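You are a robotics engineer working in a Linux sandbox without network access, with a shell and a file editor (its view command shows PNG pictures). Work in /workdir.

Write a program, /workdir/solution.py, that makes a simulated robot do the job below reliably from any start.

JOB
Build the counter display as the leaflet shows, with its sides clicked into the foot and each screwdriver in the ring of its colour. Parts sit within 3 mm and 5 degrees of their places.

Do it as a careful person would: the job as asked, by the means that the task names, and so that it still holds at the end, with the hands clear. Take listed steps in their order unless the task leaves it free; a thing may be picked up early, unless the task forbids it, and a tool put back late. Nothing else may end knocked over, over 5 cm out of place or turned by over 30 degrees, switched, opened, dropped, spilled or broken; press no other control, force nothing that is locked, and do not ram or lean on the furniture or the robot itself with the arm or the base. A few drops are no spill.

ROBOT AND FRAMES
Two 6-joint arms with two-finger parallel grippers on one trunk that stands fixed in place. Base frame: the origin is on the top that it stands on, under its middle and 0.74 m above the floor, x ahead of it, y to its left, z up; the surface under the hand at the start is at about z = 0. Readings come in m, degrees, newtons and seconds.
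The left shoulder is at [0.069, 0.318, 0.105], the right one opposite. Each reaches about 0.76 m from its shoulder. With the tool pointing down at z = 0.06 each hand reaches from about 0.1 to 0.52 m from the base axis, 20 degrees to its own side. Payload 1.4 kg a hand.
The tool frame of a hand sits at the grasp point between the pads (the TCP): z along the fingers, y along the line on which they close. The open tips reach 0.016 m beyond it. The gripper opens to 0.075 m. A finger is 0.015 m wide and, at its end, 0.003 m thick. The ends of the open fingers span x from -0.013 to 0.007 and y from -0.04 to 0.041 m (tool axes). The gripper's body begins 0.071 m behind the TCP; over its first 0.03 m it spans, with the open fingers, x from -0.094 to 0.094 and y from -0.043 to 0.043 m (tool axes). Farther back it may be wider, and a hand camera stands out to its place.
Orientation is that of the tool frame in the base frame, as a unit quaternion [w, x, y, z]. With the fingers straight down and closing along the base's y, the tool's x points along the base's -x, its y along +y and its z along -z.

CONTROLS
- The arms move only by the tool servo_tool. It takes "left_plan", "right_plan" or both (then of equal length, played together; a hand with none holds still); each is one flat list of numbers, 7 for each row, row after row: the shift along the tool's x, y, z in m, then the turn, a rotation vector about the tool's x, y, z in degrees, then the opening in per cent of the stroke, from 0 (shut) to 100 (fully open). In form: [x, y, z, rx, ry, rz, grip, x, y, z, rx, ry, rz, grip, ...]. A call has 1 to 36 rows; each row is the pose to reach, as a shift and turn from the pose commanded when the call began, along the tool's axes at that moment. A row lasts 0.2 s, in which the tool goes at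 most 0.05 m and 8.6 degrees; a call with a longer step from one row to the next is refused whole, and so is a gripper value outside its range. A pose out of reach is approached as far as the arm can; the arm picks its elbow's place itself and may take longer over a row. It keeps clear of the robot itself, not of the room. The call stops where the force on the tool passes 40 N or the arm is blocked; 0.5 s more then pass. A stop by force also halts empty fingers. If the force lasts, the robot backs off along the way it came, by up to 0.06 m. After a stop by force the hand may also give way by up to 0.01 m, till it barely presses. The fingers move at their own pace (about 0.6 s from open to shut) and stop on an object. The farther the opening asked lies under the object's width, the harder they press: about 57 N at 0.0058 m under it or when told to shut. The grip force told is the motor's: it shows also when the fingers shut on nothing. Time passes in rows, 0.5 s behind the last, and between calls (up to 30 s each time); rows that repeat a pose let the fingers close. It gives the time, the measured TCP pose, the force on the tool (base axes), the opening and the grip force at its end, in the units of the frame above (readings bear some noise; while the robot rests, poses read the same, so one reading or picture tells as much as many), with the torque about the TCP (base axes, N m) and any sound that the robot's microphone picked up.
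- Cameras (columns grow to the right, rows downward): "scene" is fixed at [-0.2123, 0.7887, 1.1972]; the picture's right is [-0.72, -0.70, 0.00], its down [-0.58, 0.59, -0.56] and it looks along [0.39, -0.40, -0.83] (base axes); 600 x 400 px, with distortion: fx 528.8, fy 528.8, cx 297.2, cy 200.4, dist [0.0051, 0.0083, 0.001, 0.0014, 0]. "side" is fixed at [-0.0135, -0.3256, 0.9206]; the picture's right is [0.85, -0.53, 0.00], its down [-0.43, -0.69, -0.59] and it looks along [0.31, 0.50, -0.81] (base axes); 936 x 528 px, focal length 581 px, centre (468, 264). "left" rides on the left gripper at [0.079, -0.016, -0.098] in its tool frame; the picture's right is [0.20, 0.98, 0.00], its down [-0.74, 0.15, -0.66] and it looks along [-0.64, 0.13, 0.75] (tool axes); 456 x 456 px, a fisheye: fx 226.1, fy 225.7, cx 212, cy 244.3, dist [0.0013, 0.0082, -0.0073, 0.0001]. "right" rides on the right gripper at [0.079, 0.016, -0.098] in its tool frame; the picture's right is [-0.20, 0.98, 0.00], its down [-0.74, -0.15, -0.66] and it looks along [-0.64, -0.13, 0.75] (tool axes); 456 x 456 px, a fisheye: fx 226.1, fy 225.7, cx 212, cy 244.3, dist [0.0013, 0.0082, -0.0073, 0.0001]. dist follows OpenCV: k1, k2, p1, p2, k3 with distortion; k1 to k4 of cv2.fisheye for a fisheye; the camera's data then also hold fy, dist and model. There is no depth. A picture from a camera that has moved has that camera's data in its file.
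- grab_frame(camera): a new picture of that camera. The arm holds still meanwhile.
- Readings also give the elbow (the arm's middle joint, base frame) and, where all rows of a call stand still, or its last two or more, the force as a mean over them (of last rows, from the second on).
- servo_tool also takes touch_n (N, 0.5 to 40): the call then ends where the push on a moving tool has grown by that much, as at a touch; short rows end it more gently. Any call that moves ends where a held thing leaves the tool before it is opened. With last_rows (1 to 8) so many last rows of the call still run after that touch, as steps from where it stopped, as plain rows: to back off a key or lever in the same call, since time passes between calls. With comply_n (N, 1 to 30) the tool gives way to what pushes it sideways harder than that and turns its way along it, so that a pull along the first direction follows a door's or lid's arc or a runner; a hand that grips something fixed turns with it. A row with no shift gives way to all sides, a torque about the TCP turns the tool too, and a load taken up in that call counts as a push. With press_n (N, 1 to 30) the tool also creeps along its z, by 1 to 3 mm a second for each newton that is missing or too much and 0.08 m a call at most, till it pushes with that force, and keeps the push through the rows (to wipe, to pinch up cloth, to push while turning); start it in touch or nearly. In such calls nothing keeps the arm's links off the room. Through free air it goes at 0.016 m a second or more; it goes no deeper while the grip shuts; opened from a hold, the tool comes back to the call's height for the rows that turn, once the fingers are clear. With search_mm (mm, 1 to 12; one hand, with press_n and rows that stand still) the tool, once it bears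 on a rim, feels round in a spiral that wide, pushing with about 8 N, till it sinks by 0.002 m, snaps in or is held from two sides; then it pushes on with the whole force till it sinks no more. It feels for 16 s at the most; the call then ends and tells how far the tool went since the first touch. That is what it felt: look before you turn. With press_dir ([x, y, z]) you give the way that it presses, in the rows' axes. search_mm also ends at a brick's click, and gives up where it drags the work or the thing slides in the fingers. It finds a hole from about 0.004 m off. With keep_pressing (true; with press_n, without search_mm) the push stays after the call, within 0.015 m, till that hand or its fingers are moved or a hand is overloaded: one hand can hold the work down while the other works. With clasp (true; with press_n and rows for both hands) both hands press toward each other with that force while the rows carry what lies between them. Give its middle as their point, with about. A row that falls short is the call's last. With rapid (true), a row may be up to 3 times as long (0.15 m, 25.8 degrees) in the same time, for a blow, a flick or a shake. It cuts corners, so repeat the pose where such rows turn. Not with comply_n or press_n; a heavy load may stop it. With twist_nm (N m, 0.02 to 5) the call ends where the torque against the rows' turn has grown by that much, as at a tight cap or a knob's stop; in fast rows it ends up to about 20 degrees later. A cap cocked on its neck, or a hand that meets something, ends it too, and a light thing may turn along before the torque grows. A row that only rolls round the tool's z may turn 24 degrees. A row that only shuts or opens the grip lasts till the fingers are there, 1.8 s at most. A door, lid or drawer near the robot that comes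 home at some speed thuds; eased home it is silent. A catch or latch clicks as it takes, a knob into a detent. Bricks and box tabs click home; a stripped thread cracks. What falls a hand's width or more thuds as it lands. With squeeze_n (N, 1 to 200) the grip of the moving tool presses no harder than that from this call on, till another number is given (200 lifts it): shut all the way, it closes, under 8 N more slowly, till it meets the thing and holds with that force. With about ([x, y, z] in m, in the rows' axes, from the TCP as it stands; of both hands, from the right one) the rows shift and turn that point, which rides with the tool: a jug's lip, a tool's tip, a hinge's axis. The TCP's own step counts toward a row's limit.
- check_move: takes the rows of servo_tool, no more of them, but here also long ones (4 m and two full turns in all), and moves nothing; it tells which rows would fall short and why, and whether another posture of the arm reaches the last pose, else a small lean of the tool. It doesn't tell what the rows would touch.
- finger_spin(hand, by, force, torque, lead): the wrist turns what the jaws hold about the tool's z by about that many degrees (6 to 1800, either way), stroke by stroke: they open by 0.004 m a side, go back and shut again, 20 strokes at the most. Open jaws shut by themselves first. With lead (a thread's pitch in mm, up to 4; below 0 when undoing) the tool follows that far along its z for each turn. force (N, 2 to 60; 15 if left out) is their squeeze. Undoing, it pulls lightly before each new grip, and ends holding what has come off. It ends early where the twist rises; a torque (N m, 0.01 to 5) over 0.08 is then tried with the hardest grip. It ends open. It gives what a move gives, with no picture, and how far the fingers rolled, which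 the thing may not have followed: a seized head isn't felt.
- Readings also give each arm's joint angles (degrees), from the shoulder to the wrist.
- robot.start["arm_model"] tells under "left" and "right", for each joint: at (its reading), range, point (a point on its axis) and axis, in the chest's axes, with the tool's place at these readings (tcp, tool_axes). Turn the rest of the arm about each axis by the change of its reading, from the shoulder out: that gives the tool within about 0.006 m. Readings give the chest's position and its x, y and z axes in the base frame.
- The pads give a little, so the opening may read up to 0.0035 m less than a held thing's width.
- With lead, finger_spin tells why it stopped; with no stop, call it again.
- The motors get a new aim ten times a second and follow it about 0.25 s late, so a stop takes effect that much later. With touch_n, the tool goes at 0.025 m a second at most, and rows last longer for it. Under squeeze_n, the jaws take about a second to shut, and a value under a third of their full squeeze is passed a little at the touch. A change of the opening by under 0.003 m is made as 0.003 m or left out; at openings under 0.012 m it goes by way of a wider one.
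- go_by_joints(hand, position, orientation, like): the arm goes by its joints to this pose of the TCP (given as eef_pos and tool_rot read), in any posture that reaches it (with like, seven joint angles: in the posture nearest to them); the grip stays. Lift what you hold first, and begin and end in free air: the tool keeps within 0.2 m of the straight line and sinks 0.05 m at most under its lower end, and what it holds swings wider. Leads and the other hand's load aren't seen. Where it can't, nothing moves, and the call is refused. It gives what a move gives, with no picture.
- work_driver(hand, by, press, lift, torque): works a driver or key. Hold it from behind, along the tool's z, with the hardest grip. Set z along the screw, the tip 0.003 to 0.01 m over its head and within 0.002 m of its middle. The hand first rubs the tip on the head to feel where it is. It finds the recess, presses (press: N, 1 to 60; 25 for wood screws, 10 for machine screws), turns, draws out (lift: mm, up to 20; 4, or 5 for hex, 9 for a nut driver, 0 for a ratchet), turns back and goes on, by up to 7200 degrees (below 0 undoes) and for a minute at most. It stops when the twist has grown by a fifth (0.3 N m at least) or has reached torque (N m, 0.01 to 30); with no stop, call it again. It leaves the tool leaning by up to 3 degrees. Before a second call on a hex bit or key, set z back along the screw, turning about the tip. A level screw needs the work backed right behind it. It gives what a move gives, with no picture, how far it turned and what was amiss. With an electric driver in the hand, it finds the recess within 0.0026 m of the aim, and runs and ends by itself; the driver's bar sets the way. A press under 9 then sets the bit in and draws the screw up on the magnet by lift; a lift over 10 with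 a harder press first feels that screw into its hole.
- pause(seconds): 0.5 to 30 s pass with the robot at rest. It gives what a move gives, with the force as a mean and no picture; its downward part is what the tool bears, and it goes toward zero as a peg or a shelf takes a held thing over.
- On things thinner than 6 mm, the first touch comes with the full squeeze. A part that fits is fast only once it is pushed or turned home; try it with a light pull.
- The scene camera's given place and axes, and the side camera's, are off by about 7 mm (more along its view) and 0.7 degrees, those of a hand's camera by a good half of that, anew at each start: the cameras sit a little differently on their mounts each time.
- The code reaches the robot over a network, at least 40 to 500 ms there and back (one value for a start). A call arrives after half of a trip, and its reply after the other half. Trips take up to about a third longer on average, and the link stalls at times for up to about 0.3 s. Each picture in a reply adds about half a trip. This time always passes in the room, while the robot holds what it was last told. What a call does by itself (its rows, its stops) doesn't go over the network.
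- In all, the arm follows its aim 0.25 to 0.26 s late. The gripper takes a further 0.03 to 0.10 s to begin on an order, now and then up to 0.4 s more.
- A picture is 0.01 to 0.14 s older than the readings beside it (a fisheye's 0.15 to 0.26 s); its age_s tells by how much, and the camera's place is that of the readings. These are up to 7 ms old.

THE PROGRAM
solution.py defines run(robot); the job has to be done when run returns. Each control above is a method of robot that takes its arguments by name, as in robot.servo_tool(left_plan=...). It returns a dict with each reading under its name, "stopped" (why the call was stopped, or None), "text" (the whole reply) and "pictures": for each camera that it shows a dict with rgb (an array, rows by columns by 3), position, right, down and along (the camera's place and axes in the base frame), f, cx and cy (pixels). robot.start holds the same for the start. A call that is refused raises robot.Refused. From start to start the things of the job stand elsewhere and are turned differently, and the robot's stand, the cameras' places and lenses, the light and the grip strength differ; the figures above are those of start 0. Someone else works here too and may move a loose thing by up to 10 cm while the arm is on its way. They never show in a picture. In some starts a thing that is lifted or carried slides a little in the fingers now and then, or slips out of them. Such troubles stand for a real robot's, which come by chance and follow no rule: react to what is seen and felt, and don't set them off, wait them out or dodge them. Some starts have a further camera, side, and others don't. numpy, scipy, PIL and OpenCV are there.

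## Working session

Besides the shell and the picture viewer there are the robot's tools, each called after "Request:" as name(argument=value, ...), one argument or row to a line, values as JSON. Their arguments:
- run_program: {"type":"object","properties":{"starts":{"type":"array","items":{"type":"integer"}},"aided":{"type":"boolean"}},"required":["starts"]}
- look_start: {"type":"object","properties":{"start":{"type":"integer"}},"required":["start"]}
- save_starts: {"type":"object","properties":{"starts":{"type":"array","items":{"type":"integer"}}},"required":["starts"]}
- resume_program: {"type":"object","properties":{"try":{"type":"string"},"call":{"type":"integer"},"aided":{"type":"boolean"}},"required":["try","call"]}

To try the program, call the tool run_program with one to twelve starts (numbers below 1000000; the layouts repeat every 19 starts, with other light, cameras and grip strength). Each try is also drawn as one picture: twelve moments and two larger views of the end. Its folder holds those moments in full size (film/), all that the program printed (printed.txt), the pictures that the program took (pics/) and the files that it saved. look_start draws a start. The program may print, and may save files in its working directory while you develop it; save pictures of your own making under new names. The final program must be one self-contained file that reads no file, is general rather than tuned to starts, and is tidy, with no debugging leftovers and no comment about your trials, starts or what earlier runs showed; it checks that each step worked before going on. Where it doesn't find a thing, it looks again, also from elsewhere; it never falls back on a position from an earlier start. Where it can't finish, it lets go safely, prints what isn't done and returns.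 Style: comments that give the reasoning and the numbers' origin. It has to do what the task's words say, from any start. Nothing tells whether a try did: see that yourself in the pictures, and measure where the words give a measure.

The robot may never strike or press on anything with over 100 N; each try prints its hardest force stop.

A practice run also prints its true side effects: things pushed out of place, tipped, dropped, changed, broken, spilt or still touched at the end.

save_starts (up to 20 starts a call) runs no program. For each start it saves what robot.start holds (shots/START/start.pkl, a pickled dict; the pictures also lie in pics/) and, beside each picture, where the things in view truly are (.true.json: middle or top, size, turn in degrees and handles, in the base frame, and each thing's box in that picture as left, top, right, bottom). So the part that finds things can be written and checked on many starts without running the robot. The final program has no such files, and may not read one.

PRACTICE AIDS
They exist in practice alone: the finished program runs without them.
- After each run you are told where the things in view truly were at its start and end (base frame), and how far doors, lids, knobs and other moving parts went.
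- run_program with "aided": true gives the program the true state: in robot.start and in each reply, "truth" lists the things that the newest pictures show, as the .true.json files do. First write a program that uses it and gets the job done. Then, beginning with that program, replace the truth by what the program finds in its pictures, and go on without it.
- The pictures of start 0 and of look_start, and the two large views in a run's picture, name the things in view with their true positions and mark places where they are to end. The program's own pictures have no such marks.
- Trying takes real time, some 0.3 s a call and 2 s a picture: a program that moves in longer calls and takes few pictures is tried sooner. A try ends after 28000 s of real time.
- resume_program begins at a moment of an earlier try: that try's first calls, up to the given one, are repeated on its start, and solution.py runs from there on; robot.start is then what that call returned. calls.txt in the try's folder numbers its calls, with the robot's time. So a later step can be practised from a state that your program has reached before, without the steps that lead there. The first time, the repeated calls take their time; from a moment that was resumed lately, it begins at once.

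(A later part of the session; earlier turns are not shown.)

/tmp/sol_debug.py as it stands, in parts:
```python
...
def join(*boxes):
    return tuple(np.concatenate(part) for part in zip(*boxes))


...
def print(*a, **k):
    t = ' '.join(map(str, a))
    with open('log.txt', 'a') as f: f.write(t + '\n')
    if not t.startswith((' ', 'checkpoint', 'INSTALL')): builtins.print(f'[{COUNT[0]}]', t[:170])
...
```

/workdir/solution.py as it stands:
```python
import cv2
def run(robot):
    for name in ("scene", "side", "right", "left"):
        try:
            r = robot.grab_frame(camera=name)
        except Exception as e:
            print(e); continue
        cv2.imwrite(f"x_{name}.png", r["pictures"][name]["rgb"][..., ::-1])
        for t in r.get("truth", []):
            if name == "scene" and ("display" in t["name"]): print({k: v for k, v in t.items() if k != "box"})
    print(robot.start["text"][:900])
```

```bash
cd /workdir; ls runs/053_start103; python3 - <<'E'
import cv2, numpy as np, glob
ims=[cv2.imread(f) for f in sorted(glob.glob('runs/053_start103/x_*.png'))]
ims=[cv2.resize(i,None,fx=600/i.shape[0],fy=600/i.shape[0],interpolation=cv2.INTER_CUBIC) for i in ims]
W=max(ims[0].shape[1]+ims[1].shape[1], sum(i.shape[1] for i in ims[2:]))
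out=np.zeros((1200,W,3),'uint8'); x=0
for i in ims[:2]: out[:600,x:x+i.shape[1]]=i; x+=i.shape[1]
x=0
for i in ims[2:]: out[600:,x:x+i.shape[1]]=i; x+=i.shape[1]
cv2.imwrite('v/a.png',cv2.resize(out,None,fx=.8,fy=.8,interpolation=cv2.INTER_AREA))
E
grep -n "in hand\|refit\|clamp\|MEET" runs/051_start103/log.txt | sed -n '/sign/,$p' | tail -22
```

```text
calls.txt
film
film.png
pics
printed.txt
solution.py
x_left.png
x_right.png
x_scene.png
x_side.png
190:     in hand w 0.0042 [-0.8  2.5  5.1  0.6  0.5 -0.2]
193:     in hand w 0.0042 [ 1.8  1.3  0.7 -0.3  0.8 -0.1]
197:   clamp w 0.0042 [-0.5 -0.  -1.2 -0.   0.3 -0. ]
199:     refit sign
201:     in hand w 0.0042 [-7.3 -2.   0.4  3.4 -7.7 -1.8]
217: MEET [ 67.   1. 114. -25.  27. -95.] at [  0. -10.  98.] z [ 0.   -0.34 -0.94] x [-0.    0.94 -0.34]
222:     in hand w 0.0042 [-8.4 -1.8  1.9  3.  -7.1 -2.8]
225:     refit sign
228:     in hand w 0.0042 [ 2.2  0.4 -4.3  0.2  2.   2. ]
230: MEET [ 34.  -1.  71.  60. -21. -54.] at [  0. -10.  98.] z [ 0.   -0.34 -0.94] x [-0.    0.94 -0.34]
232:     in hand w 0.0042 [ 0.4  0.  -4.3  0.1  0.7  0.6]
235:     in hand w 0.0042 [ 0.2  0.1 -2.9 -0.2  2.4  0.3]
239:   clamp w 0.0042 [ 1.2  0.  -1.  -0.   0.   0. ]
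241:     in hand w 0.0042 [ 1.1  0.5 -1.1 -0.2 -0.2  0.2]
245:     in hand w 0.0042 [-0.5  1.2 -2.1  0.1 -0.4  0.1]
249:     in hand w 0.0042 [-0.2  1.4 -1.5  0.6 -0.3 -0.5]
255:     in hand w 0.0042 [-0.3  1.8 -1.5  0.3 -0.3  0.2]
261:     in hand w 0.0042 [-0.5  1.8 -1.4  0.4 -0.1  0.1]
267:     in hand w 0.0042 [-0.   1.9 -1.4  0.4 -0.2  0.2]
273:     in hand w 0.0042 [-0.8  1.9 -1.3  0.4  0.   0.1]
279:     in hand w 0.0042 [-0.2  1.9 -1.4  0.3 -0.   0.2]
284:     in hand w 0.0042 [ 2.1  2.1  1.8 -0.2 -1.8  0.8]
```

View /workdir/v/a.png

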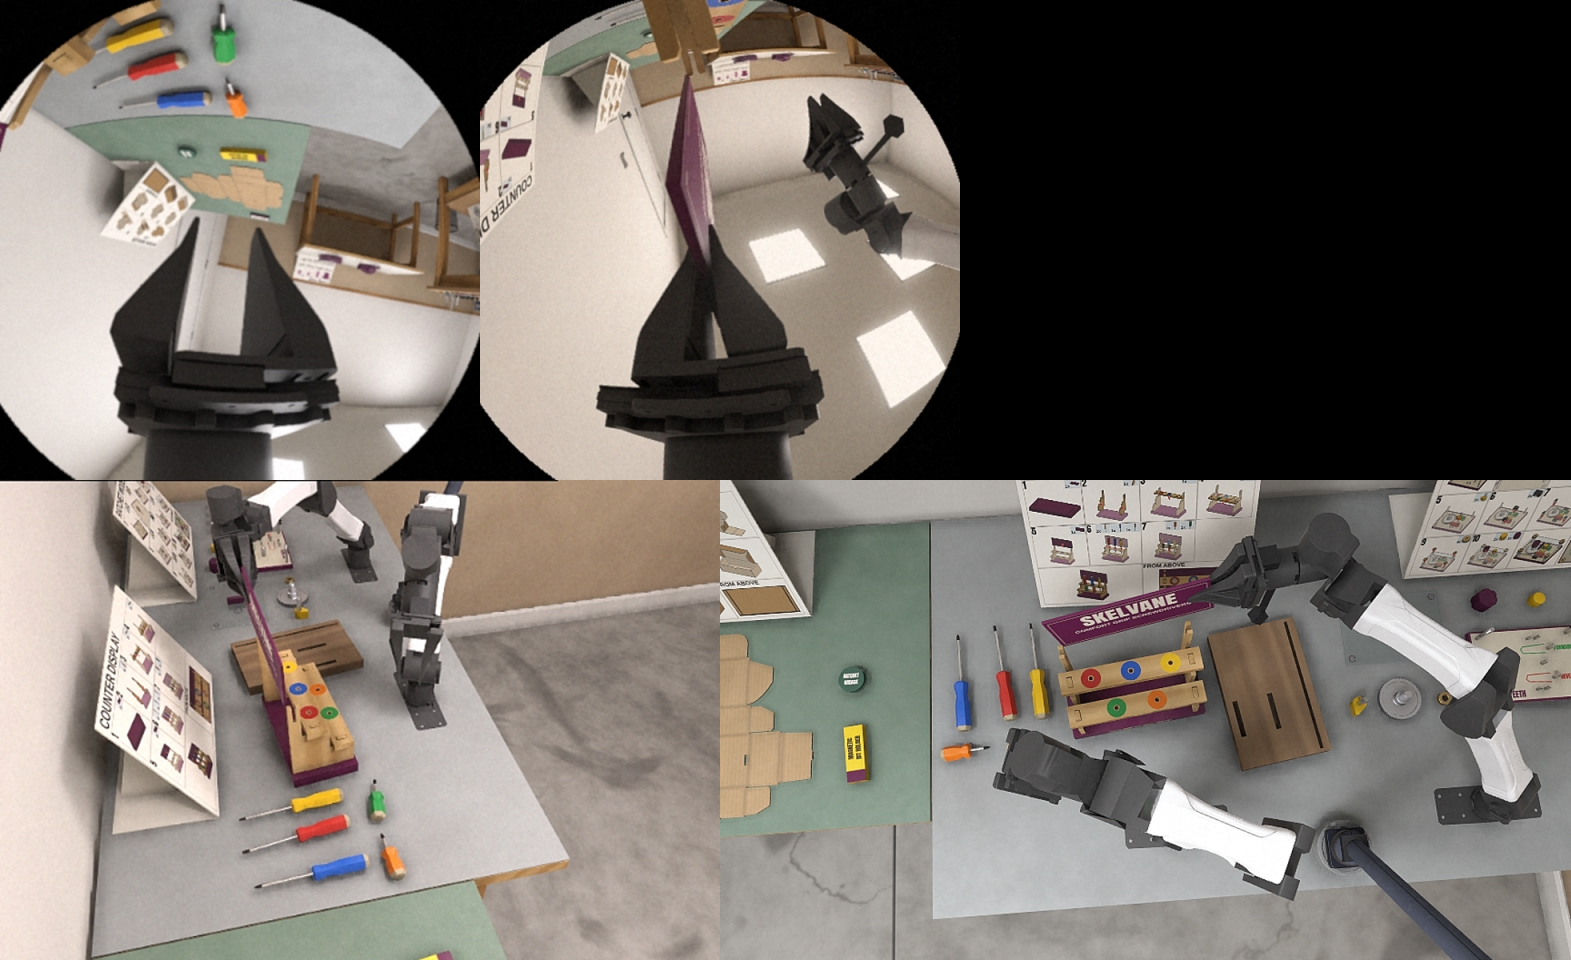

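```bash
cd /workdir; cp /tmp/sol_debug.py solution.py; cat > dev/t95.py <<'E'
import glob, re, sys
for d in sorted(glob.glob('runs/04[1-9]*/log.txt') + glob.glob('runs/05*/log.txt')):
    L = open(d).read().split('\n')
    try: a = next(i for i, l in enumerate(L) if l.startswith('INSTALL sign'))
    except StopIteration: continue
    out = []
    for l in L[a:]:
        if l.startswith(' DONE sign'): break
        if 'clamp' in l: out.append('| C')
        elif 'refit sign' in l: out.append('r')
        elif 'in hand' in l:
            v = [float(x) for x in re.findall(r'-?\d+\.\d*', l.split('[')[1])]
            out.append(f'({v[0]:.0f},{v[2]:.0f},{v[4]:.0f})')
        elif 'held up' in l: out.append('HELD')
        elif 'seen' in l: out.append('S'); break
    print(d.split('/')[1], ' '.join(out))
E
python3 dev/t95.py
```

```text
041_start63 | C (-0,1,-1) (-0,0,-0) | C (-1,-0,-0) (2,-5,-0) S
041_start64 | C (-1,-1,-1) (-1,-1,-1) | C (-2,-0,-0) (-2,1,0) S
041_start65 | C (-1,-1,-0) (-0,1,-2) | C (-2,1,-0) (-0,-3,-0) S
041_start66 | C r (5,4,2) (4,4,1) | C (1,-0,-0) (-1,-1,1) S
041_start67 | C (-4,-0,0) (-2,1,0) S
041_start68 | C (-0,-0,-0) (-0,-0,-0) | C r (1,6,-1) (1,2,0) S
041_start69 | C (0,-2,-0) (1,-0,-0) | C (-0,-0,-0) (1,-3,0) S
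041_start70 | C (-4,-0,-0) (-2,0,0) | C (2,-0,-1) (2,-0,1) S
041_start71 | C (1,0,0) (1,0,1) | C r (2,8,-1) (2,9,-1) | C r (-5,6,-2) (-0,2,-2) S
041_start72 | C r (-3,-3,-2) (-2,-1,-0) | C (-1,1,-0) (-0,-0,0) S
041_start73 | C (-1,-1,-0) (-1,-0,-0) | C (-1,-1,-2) (1,-1,-0) S
041_start74 | C r (0,-4,0) (0,-4,0) | C (0,-1,-0) (0,-0,-1) | C (-1,-1,-1) (2,-0,0) S
043_start75 | C (-4,-1,-0) (-2,1,0) S
043_start76 | C (-1,-1,-0) (-1,-1,-0) | C r (6,-3,-8) (6,-2,-8) (5,-2,-6) (5,-2,-5) | C r (-4,-1,1) (-4,-6,4) S
043_start77 | C (-1,-1,-0) (-1,-0,-0) | C (-0,2,-2) (1,-0,-1) S
043_start78 | C (0,0,-1) (1,1,-1) | C (-2,1,-2) (0,3,-0) S
043_start79 | C (1,1,-0) (1,2,0) | C (0,-0,-0) (0,0,-1) | C r (-2,-1,0) (2,-1,-0) S
043_start80 | C (0,0,-1) (2,2,-1) | C (1,-1,-0) (2,-4,-1) S
043_start81 | C (-4,-1,-0) (-2,-0,-0) S
043_start83 | C (-5,-0,-1) (-3,-0,-0) S
043_start84 | C (0,0,0) (0,1,-0) | C (-2,1,-0) (-0,-2,-0) S
043_start85 | C r (-0,-2,-0) (-0,-2,-0) | C (-2,0,-1) (1,-1,0) S
043_start86 | C (-2,0,-0) (-0,1,0) S
045_start94 | C (-2,-1,-0) (-2,0,0) S
046_start87 | C (-1,-1,-0) (-1,-1,-0) (-1,-0,0) | C r (3,-1,0) (2,-1,1) S
046_start89 | C (1,-1,-0) (0,-2,-0) (0,-2,0) | C (-0,2,-0) (1,-0,0) S
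046_start91 | C (-1,-1,-1) (-2,-1,-1) r (-2,-1,-0) | C (-1,1,-0) (0,-2,0) S
046_start92 | C (-1,-2,0) (-0,-1,-0) (-1,-1,-1) | C (0,0,-1) (2,-2,2) S
046_start93 | C (-0,-0,-0) (-0,0,0) (1,-0,0) | C (1,-0,-1) (1,0,-1) (3,-5,-0) | C r (-0,-0,-1) (-0,-2,-0) S
046_start95 | C (-1,-1,-0) (-1,-0,-0) S
046_start96 | C (-0,-1,-1) (-1,-2,-0) r (-2,-0,0) | C (-3,0,-1) (-1,-0,1) S
046_start97 | C (1,0,-1) (1,-0,0) (0,-1,-1) | C (-1,-0,-1) (1,-2,0) S
046_start98 | C (-0,-1,-0) (0,0,0) (2,-1,-0) | C (-1,-2,-0) (-1,-2,-0) (-0,-4,1) | C r (-3,2,1) (2,2,0) S
046_start99 | C (1,0,-1) (3,2,-1) (4,6,-3) | C (-3,0,-2) (-1,-4,-3) S
047_start88 | C (1,2,-2) (1,2,-1) r (-11,4,-0) | C (-1,0,-1) (2,-0,1) S
047_start90 | C (0,-0,0) (1,0,0) (4,1,-1) | C (-0,-0,-1) (0,0,-2) (1,-1,-2) | C (-1,-2,-1) (1,-2,0) S
051_start100 | C (-2,-1,-1) (-0,0,-0) S
051_start101 | C (-0,-0,-0) (1,2,-1) (-1,3,-2) | C (-2,-2,-2) HELD (1,-2,-0) S
051_start102 | C (0,0,-0) (0,0,-0) (0,0,-0) | C (0,-1,-1) (-1,0,0) S
051_start103 | C r (-0,5,-0) (-1,5,0) (2,1,1) | C r (-7,0,-8) HELD HELD HELD HELD HELD HELD HELD HELD (-8,2,-7) r (2,-4,2) (0,-4,1) (0,-3,2) | C (1,-1,-0) (-0,-2,-0) S
051_start104 | C (1,0,0) r (3,3,0) (3,2,-0) | C (-2,2,-2) (1,-2,-0) S
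051_start105 | C (-1,-2,-1) (-1,-2,-1) S
051_start106 | C (-0,-1,-0) (-0,-1,-0) r (-0,-3,-0) | C (-2,-1,-1) (-0,-0,0) S
051_start107 | C (-0,-1,-0) (-1,-2,-0) (-0,-1,0) | C (1,2,0) (2,0,1) S
051_start108 | C (-0,-2,-0) (0,-2,-0) (-1,-2,1) | C (1,1,-0) r (6,2,0) S
051_start109 | C (1,1,0) (2,3,-0) (5,2,-1) | C r (0,8,-4) (0,9,-4) (-1,7,-2) | C r (-4,11,-2) r (2,-2,-1) S
051_start110 | C (-2,-3,-1) (-2,-3,-1) (-2,-3,0) | C (0,-0,-0) (1,-1,1) S
051_start111 | C (-0,-1,-1) (-0,-1,-1) (-1,-0,-1) | C (-1,2,-0) (0,2,-0) S
```

```bash
cd /workdir; sed -n 1,400p src/c_vision.py
```

```text
# ---------------------------------------------------------------------------------------------
# Pictures
# ---------------------------------------------------------------------------------------------

# ln(red / green) and ln(blue / green) of each material once the table is made grey, the share of
# that which is left where the surface shines, and the scatter.
COLOURS = {PURPLE: (0.95, 0.62, 0.4, 0.16), WOOD: (0.27, -0.45, 0.65, 0.1), RED: (1.4, -0.3, 0.55, 0.2),
           BLUE: (-0.55, 0.72, 0.5, 0.17), YELLOW: (0.25, -1.8, 0.47, 0.17), GREEN: (-0.9, -0.68, 0.55, 0.18),
           ORANGE: (0.75, -0.85, 0.7, 0.13), PAPER: (0.05, -0.08, 0.0, 0.1)}


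def chroma(rgb):
    logs = np.log(rgb + 3)   # the 3 counts keep the grain of dark pixels from looking like colour
    return logs[..., ::2] - logs[..., 1:2]


def sample(image, pixels):
    """Interpolated values at pixels (rows x columns x 2)."""
    return cv2.remap(image, pixels.astype(np.float32), None, cv2.INTER_LINEAR, borderMode=cv2.BORDER_REPLICATE)


def hidden(eye, points, boxes):
    """Which points lie behind one of the boxes (a stack of poses, and half sizes)."""
    poses, half = boxes
    local = inverse(poses)
    start = carry(local, eye)[:, None].astype(np.float32)
    way = carry(local, points).astype(np.float32) - start
    way[way == 0] = 1e-9
    middle, reach = -start / way, np.abs(half[:, None].astype(np.float32) / way)
    enter, leave = (middle - reach).max(-1), (middle + reach).min(-1)
    return ((enter < leave) & (enter < 1) & (enter > 0)).any(0)


class Picture:
    def __init__(self, camera, data):
        self.camera, self.data = camera, data
        self.fisheye = data.get("model") == "fisheye"
        self.rgb = data["rgb"].astype(np.float32)
        self.tones = np.sqrt(self.rgb)   # evens out the grain between light and dark
        self.maps = {}

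    def pixels(self, local):
        """Where points in the camera's axes are drawn."""
        data, k = self.data, self.data.get("dist", np.zeros(5))
        x, y, z = np.moveaxis(local, -1, 0)
        if self.fisheye:
            radius = np.hypot(x, y) + 1e-12
            angle = np.minimum(np.arctan2(radius, z), 1.4)
            scale = angle * np.polyval([*k[3::-1], 1], angle * angle) / radius
            x, y = x * scale, y * scale
        else:
            x, y = np.clip([x, y] / np.maximum(z, 1e-3), -2, 2)
            square = x * x + y * y
            scale = np.polyval([k[4], k[1], k[0], 1], square)
            x, y = (x * scale + 2 * k[2] * x * y + k[3] * (square + 2 * x * x),
                    y * scale + 2 * k[3] * x * y + k[2] * (square + 2 * y * y))
        return np.stack([data["f"] * x + data["cx"], data.get("fy", data["f"]) * y + data["cy"]], -1)

    def within(self, pixels, margin=3):
        size = np.array(self.rgb.shape[1::-1])
        inside = ((pixels > margin) & (pixels < size - 1 - margin)).all(-1)
        if self.fisheye:   # the corners beyond the lens's circle are black
            inside &= np.linalg.norm(pixels - size / 2, axis=-1) < 0.52 * size[0] - margin
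        return inside

    def balance(self, eye):
        """Takes the colour cast off: the table, gathered over this camera's pictures, is grey."""
        table = np.stack(grid(np.arange(0.05, 0.5, 0.02), np.arange(-0.4, 0.5, 0.02), 0.0), -1)
        pixels = self.pixels(carry(inverse(eye), table))
        smooth = cv2.GaussianBlur(self.rgb, (0, 0), 0.6)
        seen = sample(smooth, pixels[None])[0][self.within(pixels)]
        greys = chroma(seen)[(np.abs(chroma(seen)).max(-1) < 0.25) & (seen.min(-1) > 55)]
        self.camera.greys = np.vstack([self.camera.greys, greys])[:3000]
        self.chroma = chroma(smooth) - np.median(self.camera.greys, 0).astype(np.float32)
        self.light = smooth.max(-1)

    def likeness(self, colour):
        """How well each pixel fits the material: 0 to 1."""
        if colour not in self.maps:
            grey = ramp(np.abs(self.chroma).max(-1), 0.45, 0.25)
            if colour == BLACK:
                value = grey * ramp(self.light, 90, 60)
            elif colour == STEEL:
                value = grey
            else:
                a, b, faded, scatter = COLOURS[colour]
                share = np.clip(self.chroma @ np.float32([a, b]) / (a * a + b * b), faded, 1.3)
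                miss = np.hypot(self.chroma[..., 0] - share * a, self.chroma[..., 1] - share * b)
                value = ramp(miss, 1.6 * scatter, 0.7 * scatter)
                if colour == PAPER:
                    value = value * ramp(self.light / np.median(self.light[self.light > 55]), 1.05, 1.3)
            self.maps[colour] = value.astype(np.float32)
        return self.maps[colour]

    def probe(self, shape, poses, eye, boxes):
        """For each pose of a stack: how much of the shape's colours the picture shows (-1 to 1),
        and the share of its probes that are in view."""
        pixels = self.pixels(carry(inverse(eye) @ poses, shape.probes[:, :3]))
        seen = self.within(pixels) & (sample(self.blocked(eye, boxes), pixels) < 0.5)
        total, share = np.zeros((2, len(poses)))
        colours, signs = shape.probes[:, 3:].T
        wanted = np.unique(colours[signs > 0])
        for colour in wanted:
            values = sample(self.likeness(int(colour)), pixels)
            inner, outer = (colours == colour) & (signs > 0), (colours == colour) & (signs < 0)
            total += ((2 * values - 1) * seen)[:, inner].mean(1)
            share += seen[:, inner].mean(1)
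            if outer.any():
                total -= (values * seen)[:, outer].mean(1)
        return total / len(wanted), share / len(wanted)

    def blocked(self, eye, boxes):
        """A mask of what the arms cover."""
        if "arms" not in self.maps:
            mask = np.zeros(self.rgb.shape[:2], np.float32)
            spread = np.stack(grid(*[np.linspace(-1, 1, 4)] * 3), -1)
            for pose, half in zip(*boxes):
                local = carry(inverse(eye) @ pose, spread * half)
                if (local[:, 2] > 0.02).sum() > 8:
                    cv2.fillConvexPoly(mask, cv2.convexHull(self.pixels(local[local[:, 2] > 0.02]).astype(np.int32)), 1)
            self.maps["arms"] = mask
        return self.maps["arms"]

    def trace(self, pixels, normals, reach, colours, kinds):
        """Looks along each normal, `reach` pixels either way, for the edge that is expected there.
        Gives how far out it lies and how clear it is (0 to 1)."""
        steps = np.arange(-np.ceil(reach.max()) - 3, np.ceil(reach.max()) + 3.1, 0.5)
        lines = pixels[:, None] + steps[:, None] * normals[:, None]
        along = (normals[:, ::-1] * [1, -1])[:, None]
        tones = sum(sample(self.tones, lines + k * along) for k in (-0.8, 0, 0.8)) / 3
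        change = cv2.GaussianBlur(tones[:, 2:] - tones[:, :-2], (5, 1), 1.0)[:, 4:-4]
        contrast = np.linalg.norm(change, axis=-1)
        like = np.zeros(lines.shape[:2], np.float32)
        for colour in np.unique(colours):
            like[colours == colour] = sample(self.likeness(int(colour)), lines[colours == colour])
        inner = np.maximum(like[:, 2:-8], like[:, :-10] * 0.8)
        outer = np.minimum(like[:, 8:-2], like[:, 10:])
        kind, darker = kinds[:, None], change.sum(-1) < 0
        fits = np.select([kind == RIM, kind == OPENING, colours[:, None] == STEEL],
                         [0.7 * np.maximum(inner, outer) * (0.4 + 0.6 * np.minimum(inner, outer)), inner * darker, 0.7],
                         inner * (1 - 0.55 * outer))
        peak = np.zeros_like(fits, bool)
        peak[:, 1:-1] = (contrast[:, 1:-1] >= contrast[:, :-2]) & (contrast[:, 1:-1] > contrast[:, 2:])
        steps = steps[5:-5]
        clear = peak * fits * ramp(contrast, 0.12, 0.4) * (0.6 + 0.4 * ramp(contrast, 0.4, 2.0))
        clear = clear * (np.abs(steps) <= reach[:, None])
        best = np.clip((clear * np.exp(-0.7 * (steps / reach[:, None]) ** 2)).argmax(1), 1, len(steps) - 2)
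        rows = np.arange(len(best))
        before, at, after = (contrast[rows, best + k] for k in (-1, 0, 1))
        fine = np.clip(0.5 * (before - after) / np.minimum(before - 2 * at + after, -1e-6), -0.5, 0.5)
        return steps[best] + 0.5 * fine, clear[rows, best]


# ---------------------------------------------------------------------------------------------
# What is known of the room. One Kalman filter holds the things, the cameras and the arms' own
# errors, so that each picture of any thing also tells where the hand truly is.
# ---------------------------------------------------------------------------------------------

SLOP = spread(1.2, 0.3)   # how far a hand lies from where the model of its arm's errors puts it


class Node:
    """A camera or a thing: its pose in its parent's axes (or the base's), known only roughly."""

    def __init__(self, world, name, parent=None, pose=None, shape=None, sigma=np.zeros(6)):
        self.world, self.name, self.parent, self.pose, self.shape = world, name, parent, pose, shape
        self.span = world.allot(self, sigma)
        self.greys = np.zeros((1, 2))
        self.lost = None   # where it last was, while it is missing
        self.tried = []    # the arms and holds with which it was reached for

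    def place(self):
        own = self.pose @ from_step(self.world.trial[self.span][:6])
        return self.parent.place() @ own if self.parent else own

    def slope(self):
        """The node's step in base axes for each of the filter's unknowns."""
        out = self.parent.slope() if self.parent else np.zeros((6, len(self.world.trial)))
        out[:, self.span] += adjoint(self.place())
        return out

    def commit(self):
        if self.pose is not None:
            self.pose = self.pose @ from_step(self.world.trial[self.span][:6])

    def loosen(self, sigma, about=np.eye(4)):
        """Allows for an unseen move about a frame given in the node's axes."""
        span, root = slice(self.span.start, self.span.start + 6), adjoint(about) * sigma
        self.world.cover[span, span] += root @ root.T

    def reset(self, parent, pose, sigma):
        self.parent, self.pose, self.lost = parent, pose, None
        self.world.cover[self.span] = self.world.cover[:, self.span] = 0
        self.loosen(sigma)

    def attach(self, parent):
        """Gives the node another parent; its place and what is known of it stay."""
        place, change = self.place(), np.eye(len(self.world.trial))
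        change[self.span] = adjoint(inverse(place)) @ (self.slope() - (parent.slope() if parent else 0))
        self.world.cover = change @ self.world.cover @ change.T
        self.parent, self.pose = parent, inverse(parent.place()) @ place if parent else place

    def turn_over(self, symmetry):
        """Swaps the pose for one that looks the same."""
        change = np.eye(len(self.world.trial))
        change[self.span, self.span] = adjoint(inverse(symmetry))
        self.pose, self.world.cover = self.pose @ symmetry, change @ self.world.cover @ change.T

    def settle(self, stance, sigma):
        """Takes it as measured that the thing rests in this stance: at that height and level."""
        self.attach(None)
        world, frame = self.world, self.place() @ inverse(stance)
        level = shift(*frame[:2, 3]) @ turn(2, heading(frame[:3, 0]))
        rows = (adjoint(inverse(level)) @ self.slope())[2:5] / sigma[2:5, None]
        gain = np.linalg.solve(rows @ world.cover @ rows.T + np.eye(3), rows @ world.cover).T
        world.trial = -gain @ (to_step(inverse(level) @ frame)[2:5] / sigma[2:5])
        world.commit(world.cover - gain @ rows @ world.cover)

    def lose(self, fallen=False):
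        """Marks the thing as missing. Unless it has fallen, its old place stays out of bounds."""
        self.lost = self.place()
        if fallen:
            self.parent = self.pose = None

    def distance(self, points):
        """How far each point lies from the thing's boxes."""
        local = carry(inverse(self.place()), points)[..., None, :] - self.shape.boxes[:, 0]
        return box_distance(local, self.shape.boxes[:, 1]).min(-1)

    def pose_in(self, ancestor):
        return np.eye(4) if self is ancestor else self.parent.pose_in(ancestor) @ self.pose

    def root(self):
        return self.parent.root() if self.parent else self

    def rides(self, other):
        return self is other or (self.parent is not None and self.parent.rides(other))


class Arm(Node):
    """The tool's true pose. Behind a small leftover step (the node's own pose), the unknowns are
    each joint's zero error, each joint's sag per N m, and a step of the whole arm."""

    def __init__(self, world, hand, start):
        sigma = np.r_[SLOP, np.radians([1, 1, 1, 3, 3, 3]), np.radians([0, 0.1, 0.2, 0.6, 0.6, 0.6]), spread(5, 0.5)]
        super().__init__(world, hand, None, np.eye(4), None, sigma)
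        self.errors = np.r_[np.zeros(6), np.radians([0, 0.05, 0.15, 0.4, 0.6, 0.6]), np.zeros(6)]
        self.base = shift(0.06, 0.3 if hand == "left" else -0.3, 0.1051)
        # Pointing down, the tips are off by millimetres though the angles are off by degrees: the
        # arm's step largely undoes the zero errors there.
        usual = self.base @ shift(0.3, 0, -0.05) @ DOWN
        axes, tie = joint_axes(self.base, solve_joints(self.base, usual)[0]), np.eye(len(sigma))
        tie[18:21, 6:12] = -(axes[:3] + np.cross(axes[3:].T, usual[:3, 3]).T)
        world.cover[self.span, self.span] = (tie * sigma) @ (tie * sigma).T
        self.read_joints = None
        self.note(start)
        self.aim = self.read
        # Only the mount is taken from a picture's data: its place and the tool's reading are about
        # 1 mm apart, so mixing the two would spoil every aim.
        self.camera = Node(world, hand, self, inverse(self.read) @ camera_pose(start["pictures"][hand]), sigma=spread(3, 0.3))

    def note(self, reply):
        """Takes a new reading. The farther the joints went, the less of the leftover step stays."""
        w, x, y, z = reply[self.name + "_tool_rot"]
        self.read, self.width = shift(*reply[self.name + "_eef_pos"]), reply[self.name + "_width"]
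        self.read[:3, :3] = Rotation.from_quat([x, y, z, w]).as_matrix()
        joints = solve_joints(self.base, self.read)[0]
        if self.read_joints is not None:
            self.slacken(np.exp(-np.linalg.norm(joints - self.read_joints) / 40))
        self.read_joints = joints

    def slacken(self, keep):
        own = slice(self.span.start, self.span.start + 6)
        self.pose = from_step(keep * to_step(self.pose))
        self.world.cover[own] *= keep
        self.world.cover[:, own] *= keep
        self.loosen(SLOP * np.sqrt(1 - keep ** 2))

    def truth(self, read_joints):
        """The base and joint angles that put a faultless arm's tool where this one's truly is."""
        zero, sag, step = (self.errors + self.world.trial[self.span][6:]).reshape(3, 6)
        return self.base @ from_step(step), read_joints + np.degrees(zero + sag * weight_torques(read_joints))

    def tool(self, read_joints):
        return link_poses(*self.truth(read_joints))[-1] @ super().place()

    def place(self):
        return self.tool(self.read_joints)

    def links(self, read_joints):
        """The links as they stand between the fixed shoulder and the tool's true pose."""
        tool = self.tool(read_joints)
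        return [*link_poses(self.base, solve_joints(self.base, tool)[0])[:-1], tool]

    def room(self, read_joints):
        """Degrees to the nearest limit: the commands end at the read angles, the joints at their true ones."""
        return np.minimum(joint_room(read_joints), solve_joints(self.base, self.tool(read_joints))[1])

    def solve(self, tool):
        """The joint readings at which the tool truly has this pose, and their room to the limits."""
        read = true = solve_joints(self.truth(self.read_joints)[0], tool @ inverse(self.pose))[0]
        for _ in range(2):
            read = read + true - self.truth(read)[1]
        return read, np.minimum(joint_room(read), solve_joints(self.base, tool)[1])

    def slope(self):
        base, joints = self.truth(self.read_joints)
        axes, out = joint_axes(base, joints), np.zeros((6, len(self.world.trial)))
        out[:, self.span] = np.c_[adjoint(self.place()), axes, axes * weight_torques(self.read_joints), adjoint(base)]
        return out

    def commit(self):
        super().commit()
        self.errors = self.errors + self.world.trial[self.span][6:]

    def boxes(self, joints=None):
        links = self.links(self.read_joints if joints is None else joints)
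        return gather([(pose, boxes, 0) for pose, boxes in zip(links, arm_boxes(self.width))])


def camera_pose(data):
    out = shift(*data["position"])
    out[:3, :3] = Rotation.from_matrix(np.c_[data["right"], data["down"], data["along"]]).as_matrix()
    return out


def gather(items):
    """Poses and half sizes of all boxes, from (pose, boxes, shrink) triples."""
    return (np.concatenate([pose @ shift(*boxes[:, 0].T) for pose, boxes, _ in items]),
            np.concatenate([np.maximum(boxes[:, 1] - shrink, 1e-5) for _, boxes, shrink in items]))


def join(*boxes):
    return tuple(np.concatenate(part) for part in zip(*boxes))


class Sight:
    """The edges of one thing that a picture should show, and how the picture bears them out."""

    def __init__(self, picture, thing, shape, eye, boxes):
        self.picture, self.thing = picture, thing
        relative = inverse(eye) @ thing.place()
        edges = shape.edges
        toward = unit(inverse(relative)[:3, 3] - edges[:, :3])
        first, second = (edges[:, 6:9] * toward).sum(1), (edges[:, 9:12] * toward).sum(1)
        kinds, rim = edges[:, 13].copy(), edges[:, 13] == RIM
        outline = rim & (first * second < 0)
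        crease = rim & (np.minimum(first, second) > 0.15) & ((edges[:, 6:9] * edges[:, 9:12]).sum(1) < 0.3)
        kinds[outline] = OUTLINE
        keep = (kinds == OUTLINE) | crease | (~rim & (first > 0.2))
        # Round a hole the colour lies outside, so `away` always leads off the colour.
        away = edges[:, 9:12] + edges[:, 6:9] * rim[:, None] * np.where(outline, 1, -1)[:, None]
        local = carry(relative, edges[:, :3])
        pixels = picture.pixels(local)
        tangent = (picture.pixels(local + 1e-4 * edges[:, 3:6] @ relative[:3, :3].T) - pixels) / 1e-4
        length = np.linalg.norm(tangent, axis=1)
        facing = keep.sum()
        keep &= picture.within(pixels, 5) & (local[:, 2] > 0.01) & (length > 1e-3)
        if boxes is not None and keep.any():
            keep[keep] = ~hidden(eye[:3, 3], carry(eye, local[keep]), boxes)
        normals = unit(tangent[:, ::-1] * [1, -1])
        side = picture.pixels(local + 1e-4 * away @ relative[:3, :3].T) - pixels
        self.normals = (normals * np.sign((normals * side).sum(1))[:, None])[keep]
        self.points, self.colours, self.kinds = edges[keep, :3], edges[keep, 12], kinds[keep]
        # Samples closer than about 4 pixels share their grain, so together they count as one.
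        self.worth = np.minimum(length[keep] * 3.5 * MM / 4, 1)
        self.share, self.support = keep.sum() / max(facing, 1), 0.0

    def project(self, eye):
        """Pixels, and their shift along the normals for a step of the thing in base axes."""
        points = carry(self.thing.place(), self.points)
        local = carry(inverse(eye), points)
        pixels = self.picture.pixels(local)
        moved = self.picture.pixels(local + 1e-5 * eye[:3, None, :3])
        gradient = ((moved - pixels) * self.normals).sum(-1).T / 1e-5
        return pixels, np.c_[gradient, np.cross(points, gradient)]

    def contrast(self, poses):
        """For each pose of the thing in the camera's axes: how much more of its colours lies just
        inside its edges than just outside."""
        pixels, out = self.picture.pixels(carry(poses, self.points)), np.zeros(len(poses))
        for colour in np.unique(self.colours[self.kinds != RIM]):
            own, like = (self.colours == colour) & (self.kinds != RIM), self.picture.likeness(int(colour))
            for step in (1.5 * self.normals[own], 5 * self.normals[own]):
                out += (sample(like, pixels[:, own] - step) - sample(like, pixels[:, own] + step)) @ self.worth[own]
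        return out / 2

    def measure(self, eye, cover, limit):
        pixels, rows = self.project(eye)
        self.reach = np.clip(2.5 * np.sqrt(((rows @ cover) * rows).sum(1) + 0.6), 2, limit)
        offsets, self.clear = self.picture.trace(pixels, self.normals, self.reach, self.colours, self.kinds)
        self.found = pixels + offsets[:, None] * self.normals
        self.support = (self.worth * (np.abs(offsets) < 1.2) * (self.clear > 0.2)).sum() / self.worth.sum()

    def equations(self, eye):
        """Six equations of unit noise for the thing's step against the camera."""
        pixels, rows = self.project(eye)
        miss = ((self.found - pixels) * self.normals).sum(1)
        noise = self.reach / 4
        weights = self.worth * self.clear / (noise ** 2 + miss ** 2)
```

```bash
cd /workdir; sed -n 400,700p src/c_vision.py
```

```text
        weights = self.worth * self.clear / (noise ** 2 + miss ** 2)
        weights = weights / (1 + (weights * noise ** 2).sum() / 150)   # errors of the shape don't average out
        reduced = np.linalg.qr(np.vstack([np.c_[rows, miss] * np.sqrt(weights)[:, None], np.zeros((7, 7))]), "r")
        return reduced[:6, :6], reduced[:6, 6]


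def borne_out(sights, thing):
    """The support (see Sight) for a thing together with all that stands on it."""
    own = [sight for sight in sights if sight.thing.rides(thing)]
    return sum(sight.support * sight.worth.sum() for sight in own) / (sum(sight.worth.sum() for sight in own) + 1e-9)


class World:
    def __init__(self, start):
        self.nodes, self.trial, self.cover = [], np.zeros(0), np.zeros((0, 0))
        self.rng = np.random.default_rng(0)
        self.breadth = (0.0, 0.0)   # the y of the job's outermost things
        self.arms = {hand: Arm(self, hand, start) for hand in HANDS}
        # The fixed cameras are off by about 7 mm, more along their view, and 0.7 degrees.
        self.cameras = {name: self.arms[name].camera if name in HANDS else
                        Node(self, name, None, camera_pose(data), sigma=spread((6, 6, 10), 0.6))
                        for name, data in start["pictures"].items()}
        shapes = {"foot": foot_shape(), "rest": rest_shape(), "leaflet": leaflet_shape(), "sign": sign_shape()}
        shapes.update(dict.fromkeys(("first side", "second side"), side_shape()))
        shapes.update({name: rail_shape(rings) for name, rings in RINGS.items()})
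        shapes.update({name: driver_shape(colour, colour in RINGS["two-hole rail"]) for name, colour in DRIVERS.items()})
        self.things = {name: Node(self, name, shape=shape) for name, shape in shapes.items()}

    def allot(self, node, sigma):
        span = slice(len(self.trial), len(self.trial) + len(sigma))
        self.nodes.append(node)
        self.trial = np.zeros(span.stop)
        self.cover = np.pad(self.cover, (0, len(sigma)))
        self.cover[span, span] = np.diag(sigma ** 2)
        return span

    def known(self):
        return [thing for thing in self.things.values() if thing.root().pose is not None]

    def boxes(self):
        return gather([(thing.place(), thing.shape.boxes, thing.shape.shrink) for thing in self.known()])

    def arm_boxes(self):
        return join(*(arm.boxes() for arm in self.arms.values()))

    def picture(self, name, data):
        picture = Picture(self.cameras[name], data)
        picture.balance(picture.camera.place())
        return picture

    def commit(self, cover):
        for node in self.nodes:
            node.commit()
        self.trial, self.cover = np.zeros(len(self.trial)), (cover + cover.T) / 2

    def save(self):
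        return [dict(vars(node)) for node in self.nodes], self.cover.copy()

    def restore(self, saved):
        for node, fields in zip(self.nodes, saved[0]):
            vars(node).update(fields)
        self.trial, self.cover = np.zeros(len(self.trial)), saved[1].copy()

    def sights(self, picture, things):
        eye = picture.camera.place()
        boxes = join(self.arm_boxes(), self.boxes()) if things else None
        sights = [Sight(picture, thing, thing.shape, eye, boxes) for thing in things]
        return [sight for sight in sights if sight.worth.sum() > 6]

    def fit(self, picture, choose, limits):
        """Moves the trial state till the edges agree, with ever shorter searches. `choose` gives the
        sights for the present state. Gives them and the new covariance; commit makes both last."""
        camera, cover, sights = picture.camera, self.cover, []
        for k, limit in enumerate(limits):
            sights = choose() if k % 2 == 0 else sights
            if not sights:
                break
            slopes = [sight.thing.slope() - camera.slope() for sight in sights]
            eye = camera.place()
            for sight, slope in zip(sights, slopes):
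                sight.measure(eye, slope @ (0.5 ** (2 * k) * self.cover + cover) @ slope.T / (1 + (k == 0)), limit)
            for _ in range(2):
                eye = camera.place()
                rows, misses = zip(*(sight.equations(eye) for sight in sights))
                rows = np.vstack([row @ slope for row, slope in zip(rows, slopes)])
                gain = np.linalg.solve(rows @ self.cover @ rows.T + np.eye(len(rows)), rows @ self.cover).T
                self.trial = gain @ (np.concatenate(misses) + rows @ self.trial)
            cover = self.cover - gain @ rows @ self.cover
        return sights, cover

    def fit_fingers(self, picture):
        """The open fingers show how the camera sits on the hand. A fit can lock on to one finger
        alone, so it is begun anew from other mounts till it bears out both."""
        camera, arm = picture.camera, picture.camera.parent
        shape = finger_shape(arm.width)
        others = self.rng.multivariate_normal(np.zeros(6), 2 * self.cover[camera.span, camera.span], 15)
        for begin in (np.zeros(6), *others):
            self.trial[camera.span] = begin
            sights, cover = self.fit(picture, lambda: [Sight(picture, arm, shape, camera.place(), None)], (14, 9, 6, 4, 3, 2, 2))
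            if sights[0].support > 0.85:
                self.commit(cover)
                return
            self.trial = np.zeros(len(self.trial))

    def blur(self, picture, things):
        """By about how many pixels the things as a whole may be off in the picture."""
        eye = picture.camera.place()
        middle = np.mean([thing.place()[:3, 3] for thing in things], 0)
        slope = adjoint(shift(*-middle)) @ (np.mean([thing.slope() for thing in things], 0) - picture.camera.slope())
        off = np.sqrt(np.trace(slope[:3] @ self.cover @ slope[:3].T))
        return picture.data["f"] * off / max(np.linalg.norm(middle - eye[:3, 3]), 0.2)

    def aim(self, picture, things):
        """Where edges could be mixed up, first tries many poses of the camera against the things' colours."""
        camera, boxes = picture.camera, self.arm_boxes()
        places = [thing.place() for thing in things]
        slope = adjoint(inverse(camera.place())) @ (camera.slope() - np.mean([t.slope() for t in things], 0))
        prior = slope @ self.cover @ slope.T + np.diag(spread(0.1, 0.01) ** 2)
        eye, mean, cover = camera.place(), np.zeros(6), 2 * prior
        for count in (1500, 500, 300, 300):
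            steps = self.rng.multivariate_normal(mean, cover, count, method="cholesky")
            change = eye @ inverse(eye @ from_step(steps))
            score = -0.01 * (steps @ np.linalg.inv(prior) * steps).sum(1)
            for thing, place in zip(things, places):
                value, seen = picture.probe(thing.shape, change @ place, eye, boxes)
                score += value + seen
            best = steps[np.argsort(-score)[:15]]
            mean, cover = best.mean(0), np.cov(best.T) + 0.1 * cover
        self.trial = self.cover @ slope.T @ np.linalg.solve(prior, mean)

    def guess(self, picture, shape, stance, low, high):
        """Where on the table, between two corners, the picture's colours fit a shape that rests in
        this stance. Gives the best few poses with their scores."""
        eye, boxes, rng = picture.camera.place(), self.arm_boxes(), self.rng
        inner = shape.probes[shape.probes[:, 4] > 0]
        places = []
        for probe in rng.choice(inner, 12):
            point = carry(stance, probe[:3])
            spots = np.c_[rng.uniform(np.subtract(low, 0.1), np.add(high, 0.1), (30000, 2)), np.full(30000, point[2])]
            pixels = picture.pixels(carry(inverse(eye), spots))
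            spots = spots[picture.within(pixels) & (sample(picture.likeness(int(probe[3])), pixels[None])[0] > 0.5)]
            if len(spots):
                yaws = rng.uniform(-180, 180, 900)
                places.append(np.c_[(rng.choice(spots, 900) - carry(turn(2, yaws), point))[:, :2], yaws])
        if not places:
            return []

        def poses(rows):
            return shift(rows[:, 0], rows[:, 1]) @ turn(2, rows[:, 2]) @ stance

        def score(rows):
            value, seen = picture.probe(shape, poses(rows), eye, boxes)
            return np.where(((rows[:, :2] > low) & (rows[:, :2] < high)).all(1), value / (seen + 0.25), -1)

        places = np.vstack(places)
        scores, starts = score(places), []
        for _ in range(12):
            starts.append(places[scores.argmax()])
            apart = places - starts[-1]
            scores[(np.hypot(*apart[:, :2].T) < 0.025) & (np.abs(wrap(apart[:, 2])) < 20)] = -2
        best = np.array(starts)
        for scale in (1, 0.6, 0.35, 0.2):
            tries = best[:, None] + rng.normal(size=(len(best), 100, 3)) * np.multiply([0.009, 0.009, 6], scale)
            order = np.argsort(-score(tries.reshape(-1, 3)).reshape(len(best), -1), 1)[:, :5, None]
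            best = np.take_along_axis(tries, order, 1).mean(1)
        scores, found = score(best), []
        for k in np.argsort(-scores):
            if scores[k] > max(0.25, 0.75 * scores.max()) and all(
                    np.hypot(*(best[k] - best[j])[:2]) > 0.008 or abs(wrap(best[k, 2] - best[j, 2])) > 8 for j in found):
                found.append(k)
        return [(poses(best[[k]])[0], scores[k]) for k in found[:4]]

    def members(self, thing):
        return [other for other in self.things.values() if other.rides(thing)]

    def colours(self, picture, thing, place):
        """A shape with the probes of a thing and of all that stands on it, less those that they
        would hide from each other at about this place."""
        members, shape = self.members(thing), Shape()
        if len(members) == 1:
            return thing.shape
        eye = carry(inverse(place), picture.camera.place()[:3, 3])
        for member in members:
            probes = member.shape.probes
            points = carry(member.pose_in(thing), probes[:, :3])
            others = gather([(other.pose_in(thing), other.shape.boxes, 0) for other in members if other is not member])
            # Where a colour must not be, what stands behind counts as well.
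            clear = ~hidden(eye, points + (points - eye) * (probes[:, 4:] < 0), others)
            shape.probes = np.vstack([shape.probes, np.c_[points, probes[:, 3:]][clear]])
        return shape

    def find(self, picture, thing, low, high, mark=0):
        """Looks for a thing that rests on the table or in the rest. It counts as found where its
        colours fit and most of its edges are there. Gives the new mark, if that beats the old one."""
        camera, before, members = picture.camera, self.save(), self.members(thing)
        best, last = before, shift(*camera.place()[:2, 3]) if thing.pose is None else thing.place()
        reversible = thing.name == "foot" or (thing.name == "rest" and self.things["sign"] not in members)
        for stance, sigma in thing.shape.stances:
            for pose, score in self.guess(picture, self.colours(picture, thing, last), stance, low, high):
                if self.taken(thing, pose):
                    continue
                if reversible and pose[:3, 0] @ last[:3, 0] < 0:   # it looks alike from both ends
                    pose = pose @ turn(2, 180)
                # The guess shares the camera's error, which may be far more than its own.
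                thing.reset(camera, inverse(camera.place()) @ pose, np.zeros(6))
                thing.loosen(spread((5, 5, 10), (3, 3, 4)), inverse(stance))
                thing.settle(stance, sigma)
                sights, cover = self.fit(picture, lambda: self.sights(picture, members), (8, 6, 4, 3, 2, 2))
                self.commit(cover)
                support = borne_out(sights, thing)
                if support > thing.shape.proof - 0.1 * (len(members) > 1):
                    new = score + support * (0.5 + 0.5 * max(sight.share for sight in sights))
                    best, mark = (self.save(), new) if new > mark else (best, mark)
                self.restore(before)
        self.restore(best)
        return mark

    def find_near(self, picture, thing, sights):
        """Checks whether a thing on the table fits better somewhere near by, where someone may have put it."""
        place = thing.place()
        value, seen = picture.probe(self.colours(picture, thing, place), place[None], picture.camera.place(), self.arm_boxes())
        share = max((sight.share for sight in sights if sight.thing.rides(thing)), default=0)
        mark = max(value[0] / (seen[0] + 0.25) + borne_out(sights, thing) * (0.5 + 0.5 * share) + 0.2, 0.9)
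        return self.find(picture, thing, place[:2, 3] - 0.14, place[:2, 3] + 0.14, mark) > mark

    def rivals(self, sights, sigma, about):
        """Other poses of a thing, as steps about a frame in its axes, at which its colours fit
        all these sights about as well or better."""
        frames = [inverse(sight.picture.camera.place()) @ sight.thing.place() @ about for sight in sights]

        def poses(steps):
            return [frame @ from_step(steps * sigma) @ inverse(about) for frame in frames]

        def score(steps):
            contrast = sum(sight.contrast(pose) for sight, pose in zip(sights, poses(steps)))
            return contrast / sum(sight.worth.sum() for sight in sights) - 0.001 * (steps ** 2).sum(1)

        def apart(steps, step):
            """By how many pixels the poses differ."""
            pixels = np.concatenate([sight.picture.pixels(carry(pose, sight.points[::len(sight.points) // 12 + 1]))
                                     for sight, pose in zip(sights, poses(np.vstack([step, steps])))], 1)
            return np.linalg.norm(pixels[1:] - pixels[0], axis=-1).max(1)

        steps = self.rng.normal(size=(1500, 6)) * self.rng.uniform(0.3, 3, (1500, 1))
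        scores, found = score(steps), np.zeros((1, 6))
        least = 0.9 * score(found)[0]
        for _ in range(5):
            step = steps[scores.argmax()]
            scores[apart(steps, step) < 7] = -1
            for scale in (0.6, 0.4, 0.2):
                near = step + scale * self.rng.normal(size=(80, 6))
                step = near[np.argsort(-score(near))[:5]].mean(0)
            if score(step[None])[0] > least and apart(found, step).min() > 2:
                found = np.vstack([found, step])
        return found[1:] * sigma

    def refit(self, sights, sigma, about):
        """For a thing that may have moved farther than its edges are searched for: moves it to a
        rival pose if the pictures bear that out much better. Gives whether it did."""
        thing, before = sights[0].thing, self.save()

        def mark(step):
            thing.pose, total = thing.pose @ about @ from_step(step) @ inverse(about), 0
            thing.loosen(sigma / 2, about)
            for picture in (sight.picture for sight in sights[::-1]):
                new, cover = self.fit(picture, lambda: self.sights(picture, [thing]), (6, 4, 3, 2))
                self.commit(cover)
                total += sum(sight.support ** 3 * sight.worth.sum() * (sight.support > 0.4) for sight in new)
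            state = self.save()
            self.restore(before)
            return total, state

        best, state = max(map(mark, self.rivals(sights, sigma, about)), key=lambda pair: pair[0], default=(0, None))
        if not best or best < 1.3 * mark(np.zeros(6))[0]:
            return False
        self.restore(state)
        return True

    def taken(self, thing, pose):
        """Whether the thing would lie inside another one there."""
        middle = carry(pose, thing.shape.boxes[:, 0].mean(0))
        return any(other.distance(middle) < 0.003 for other in self.known() if not other.rides(thing))

    def fill_rest(self):
        """Puts the panels where they stand at first. They make the rest easier to find, and tell its ends apart."""
        for name, pose in IN_REST.items():
            part = self.things[name]
            part.reset(self.things["rest"], pose, np.maximum(part.shape.stances[0][1], spread(0.7, 0.4)))
```

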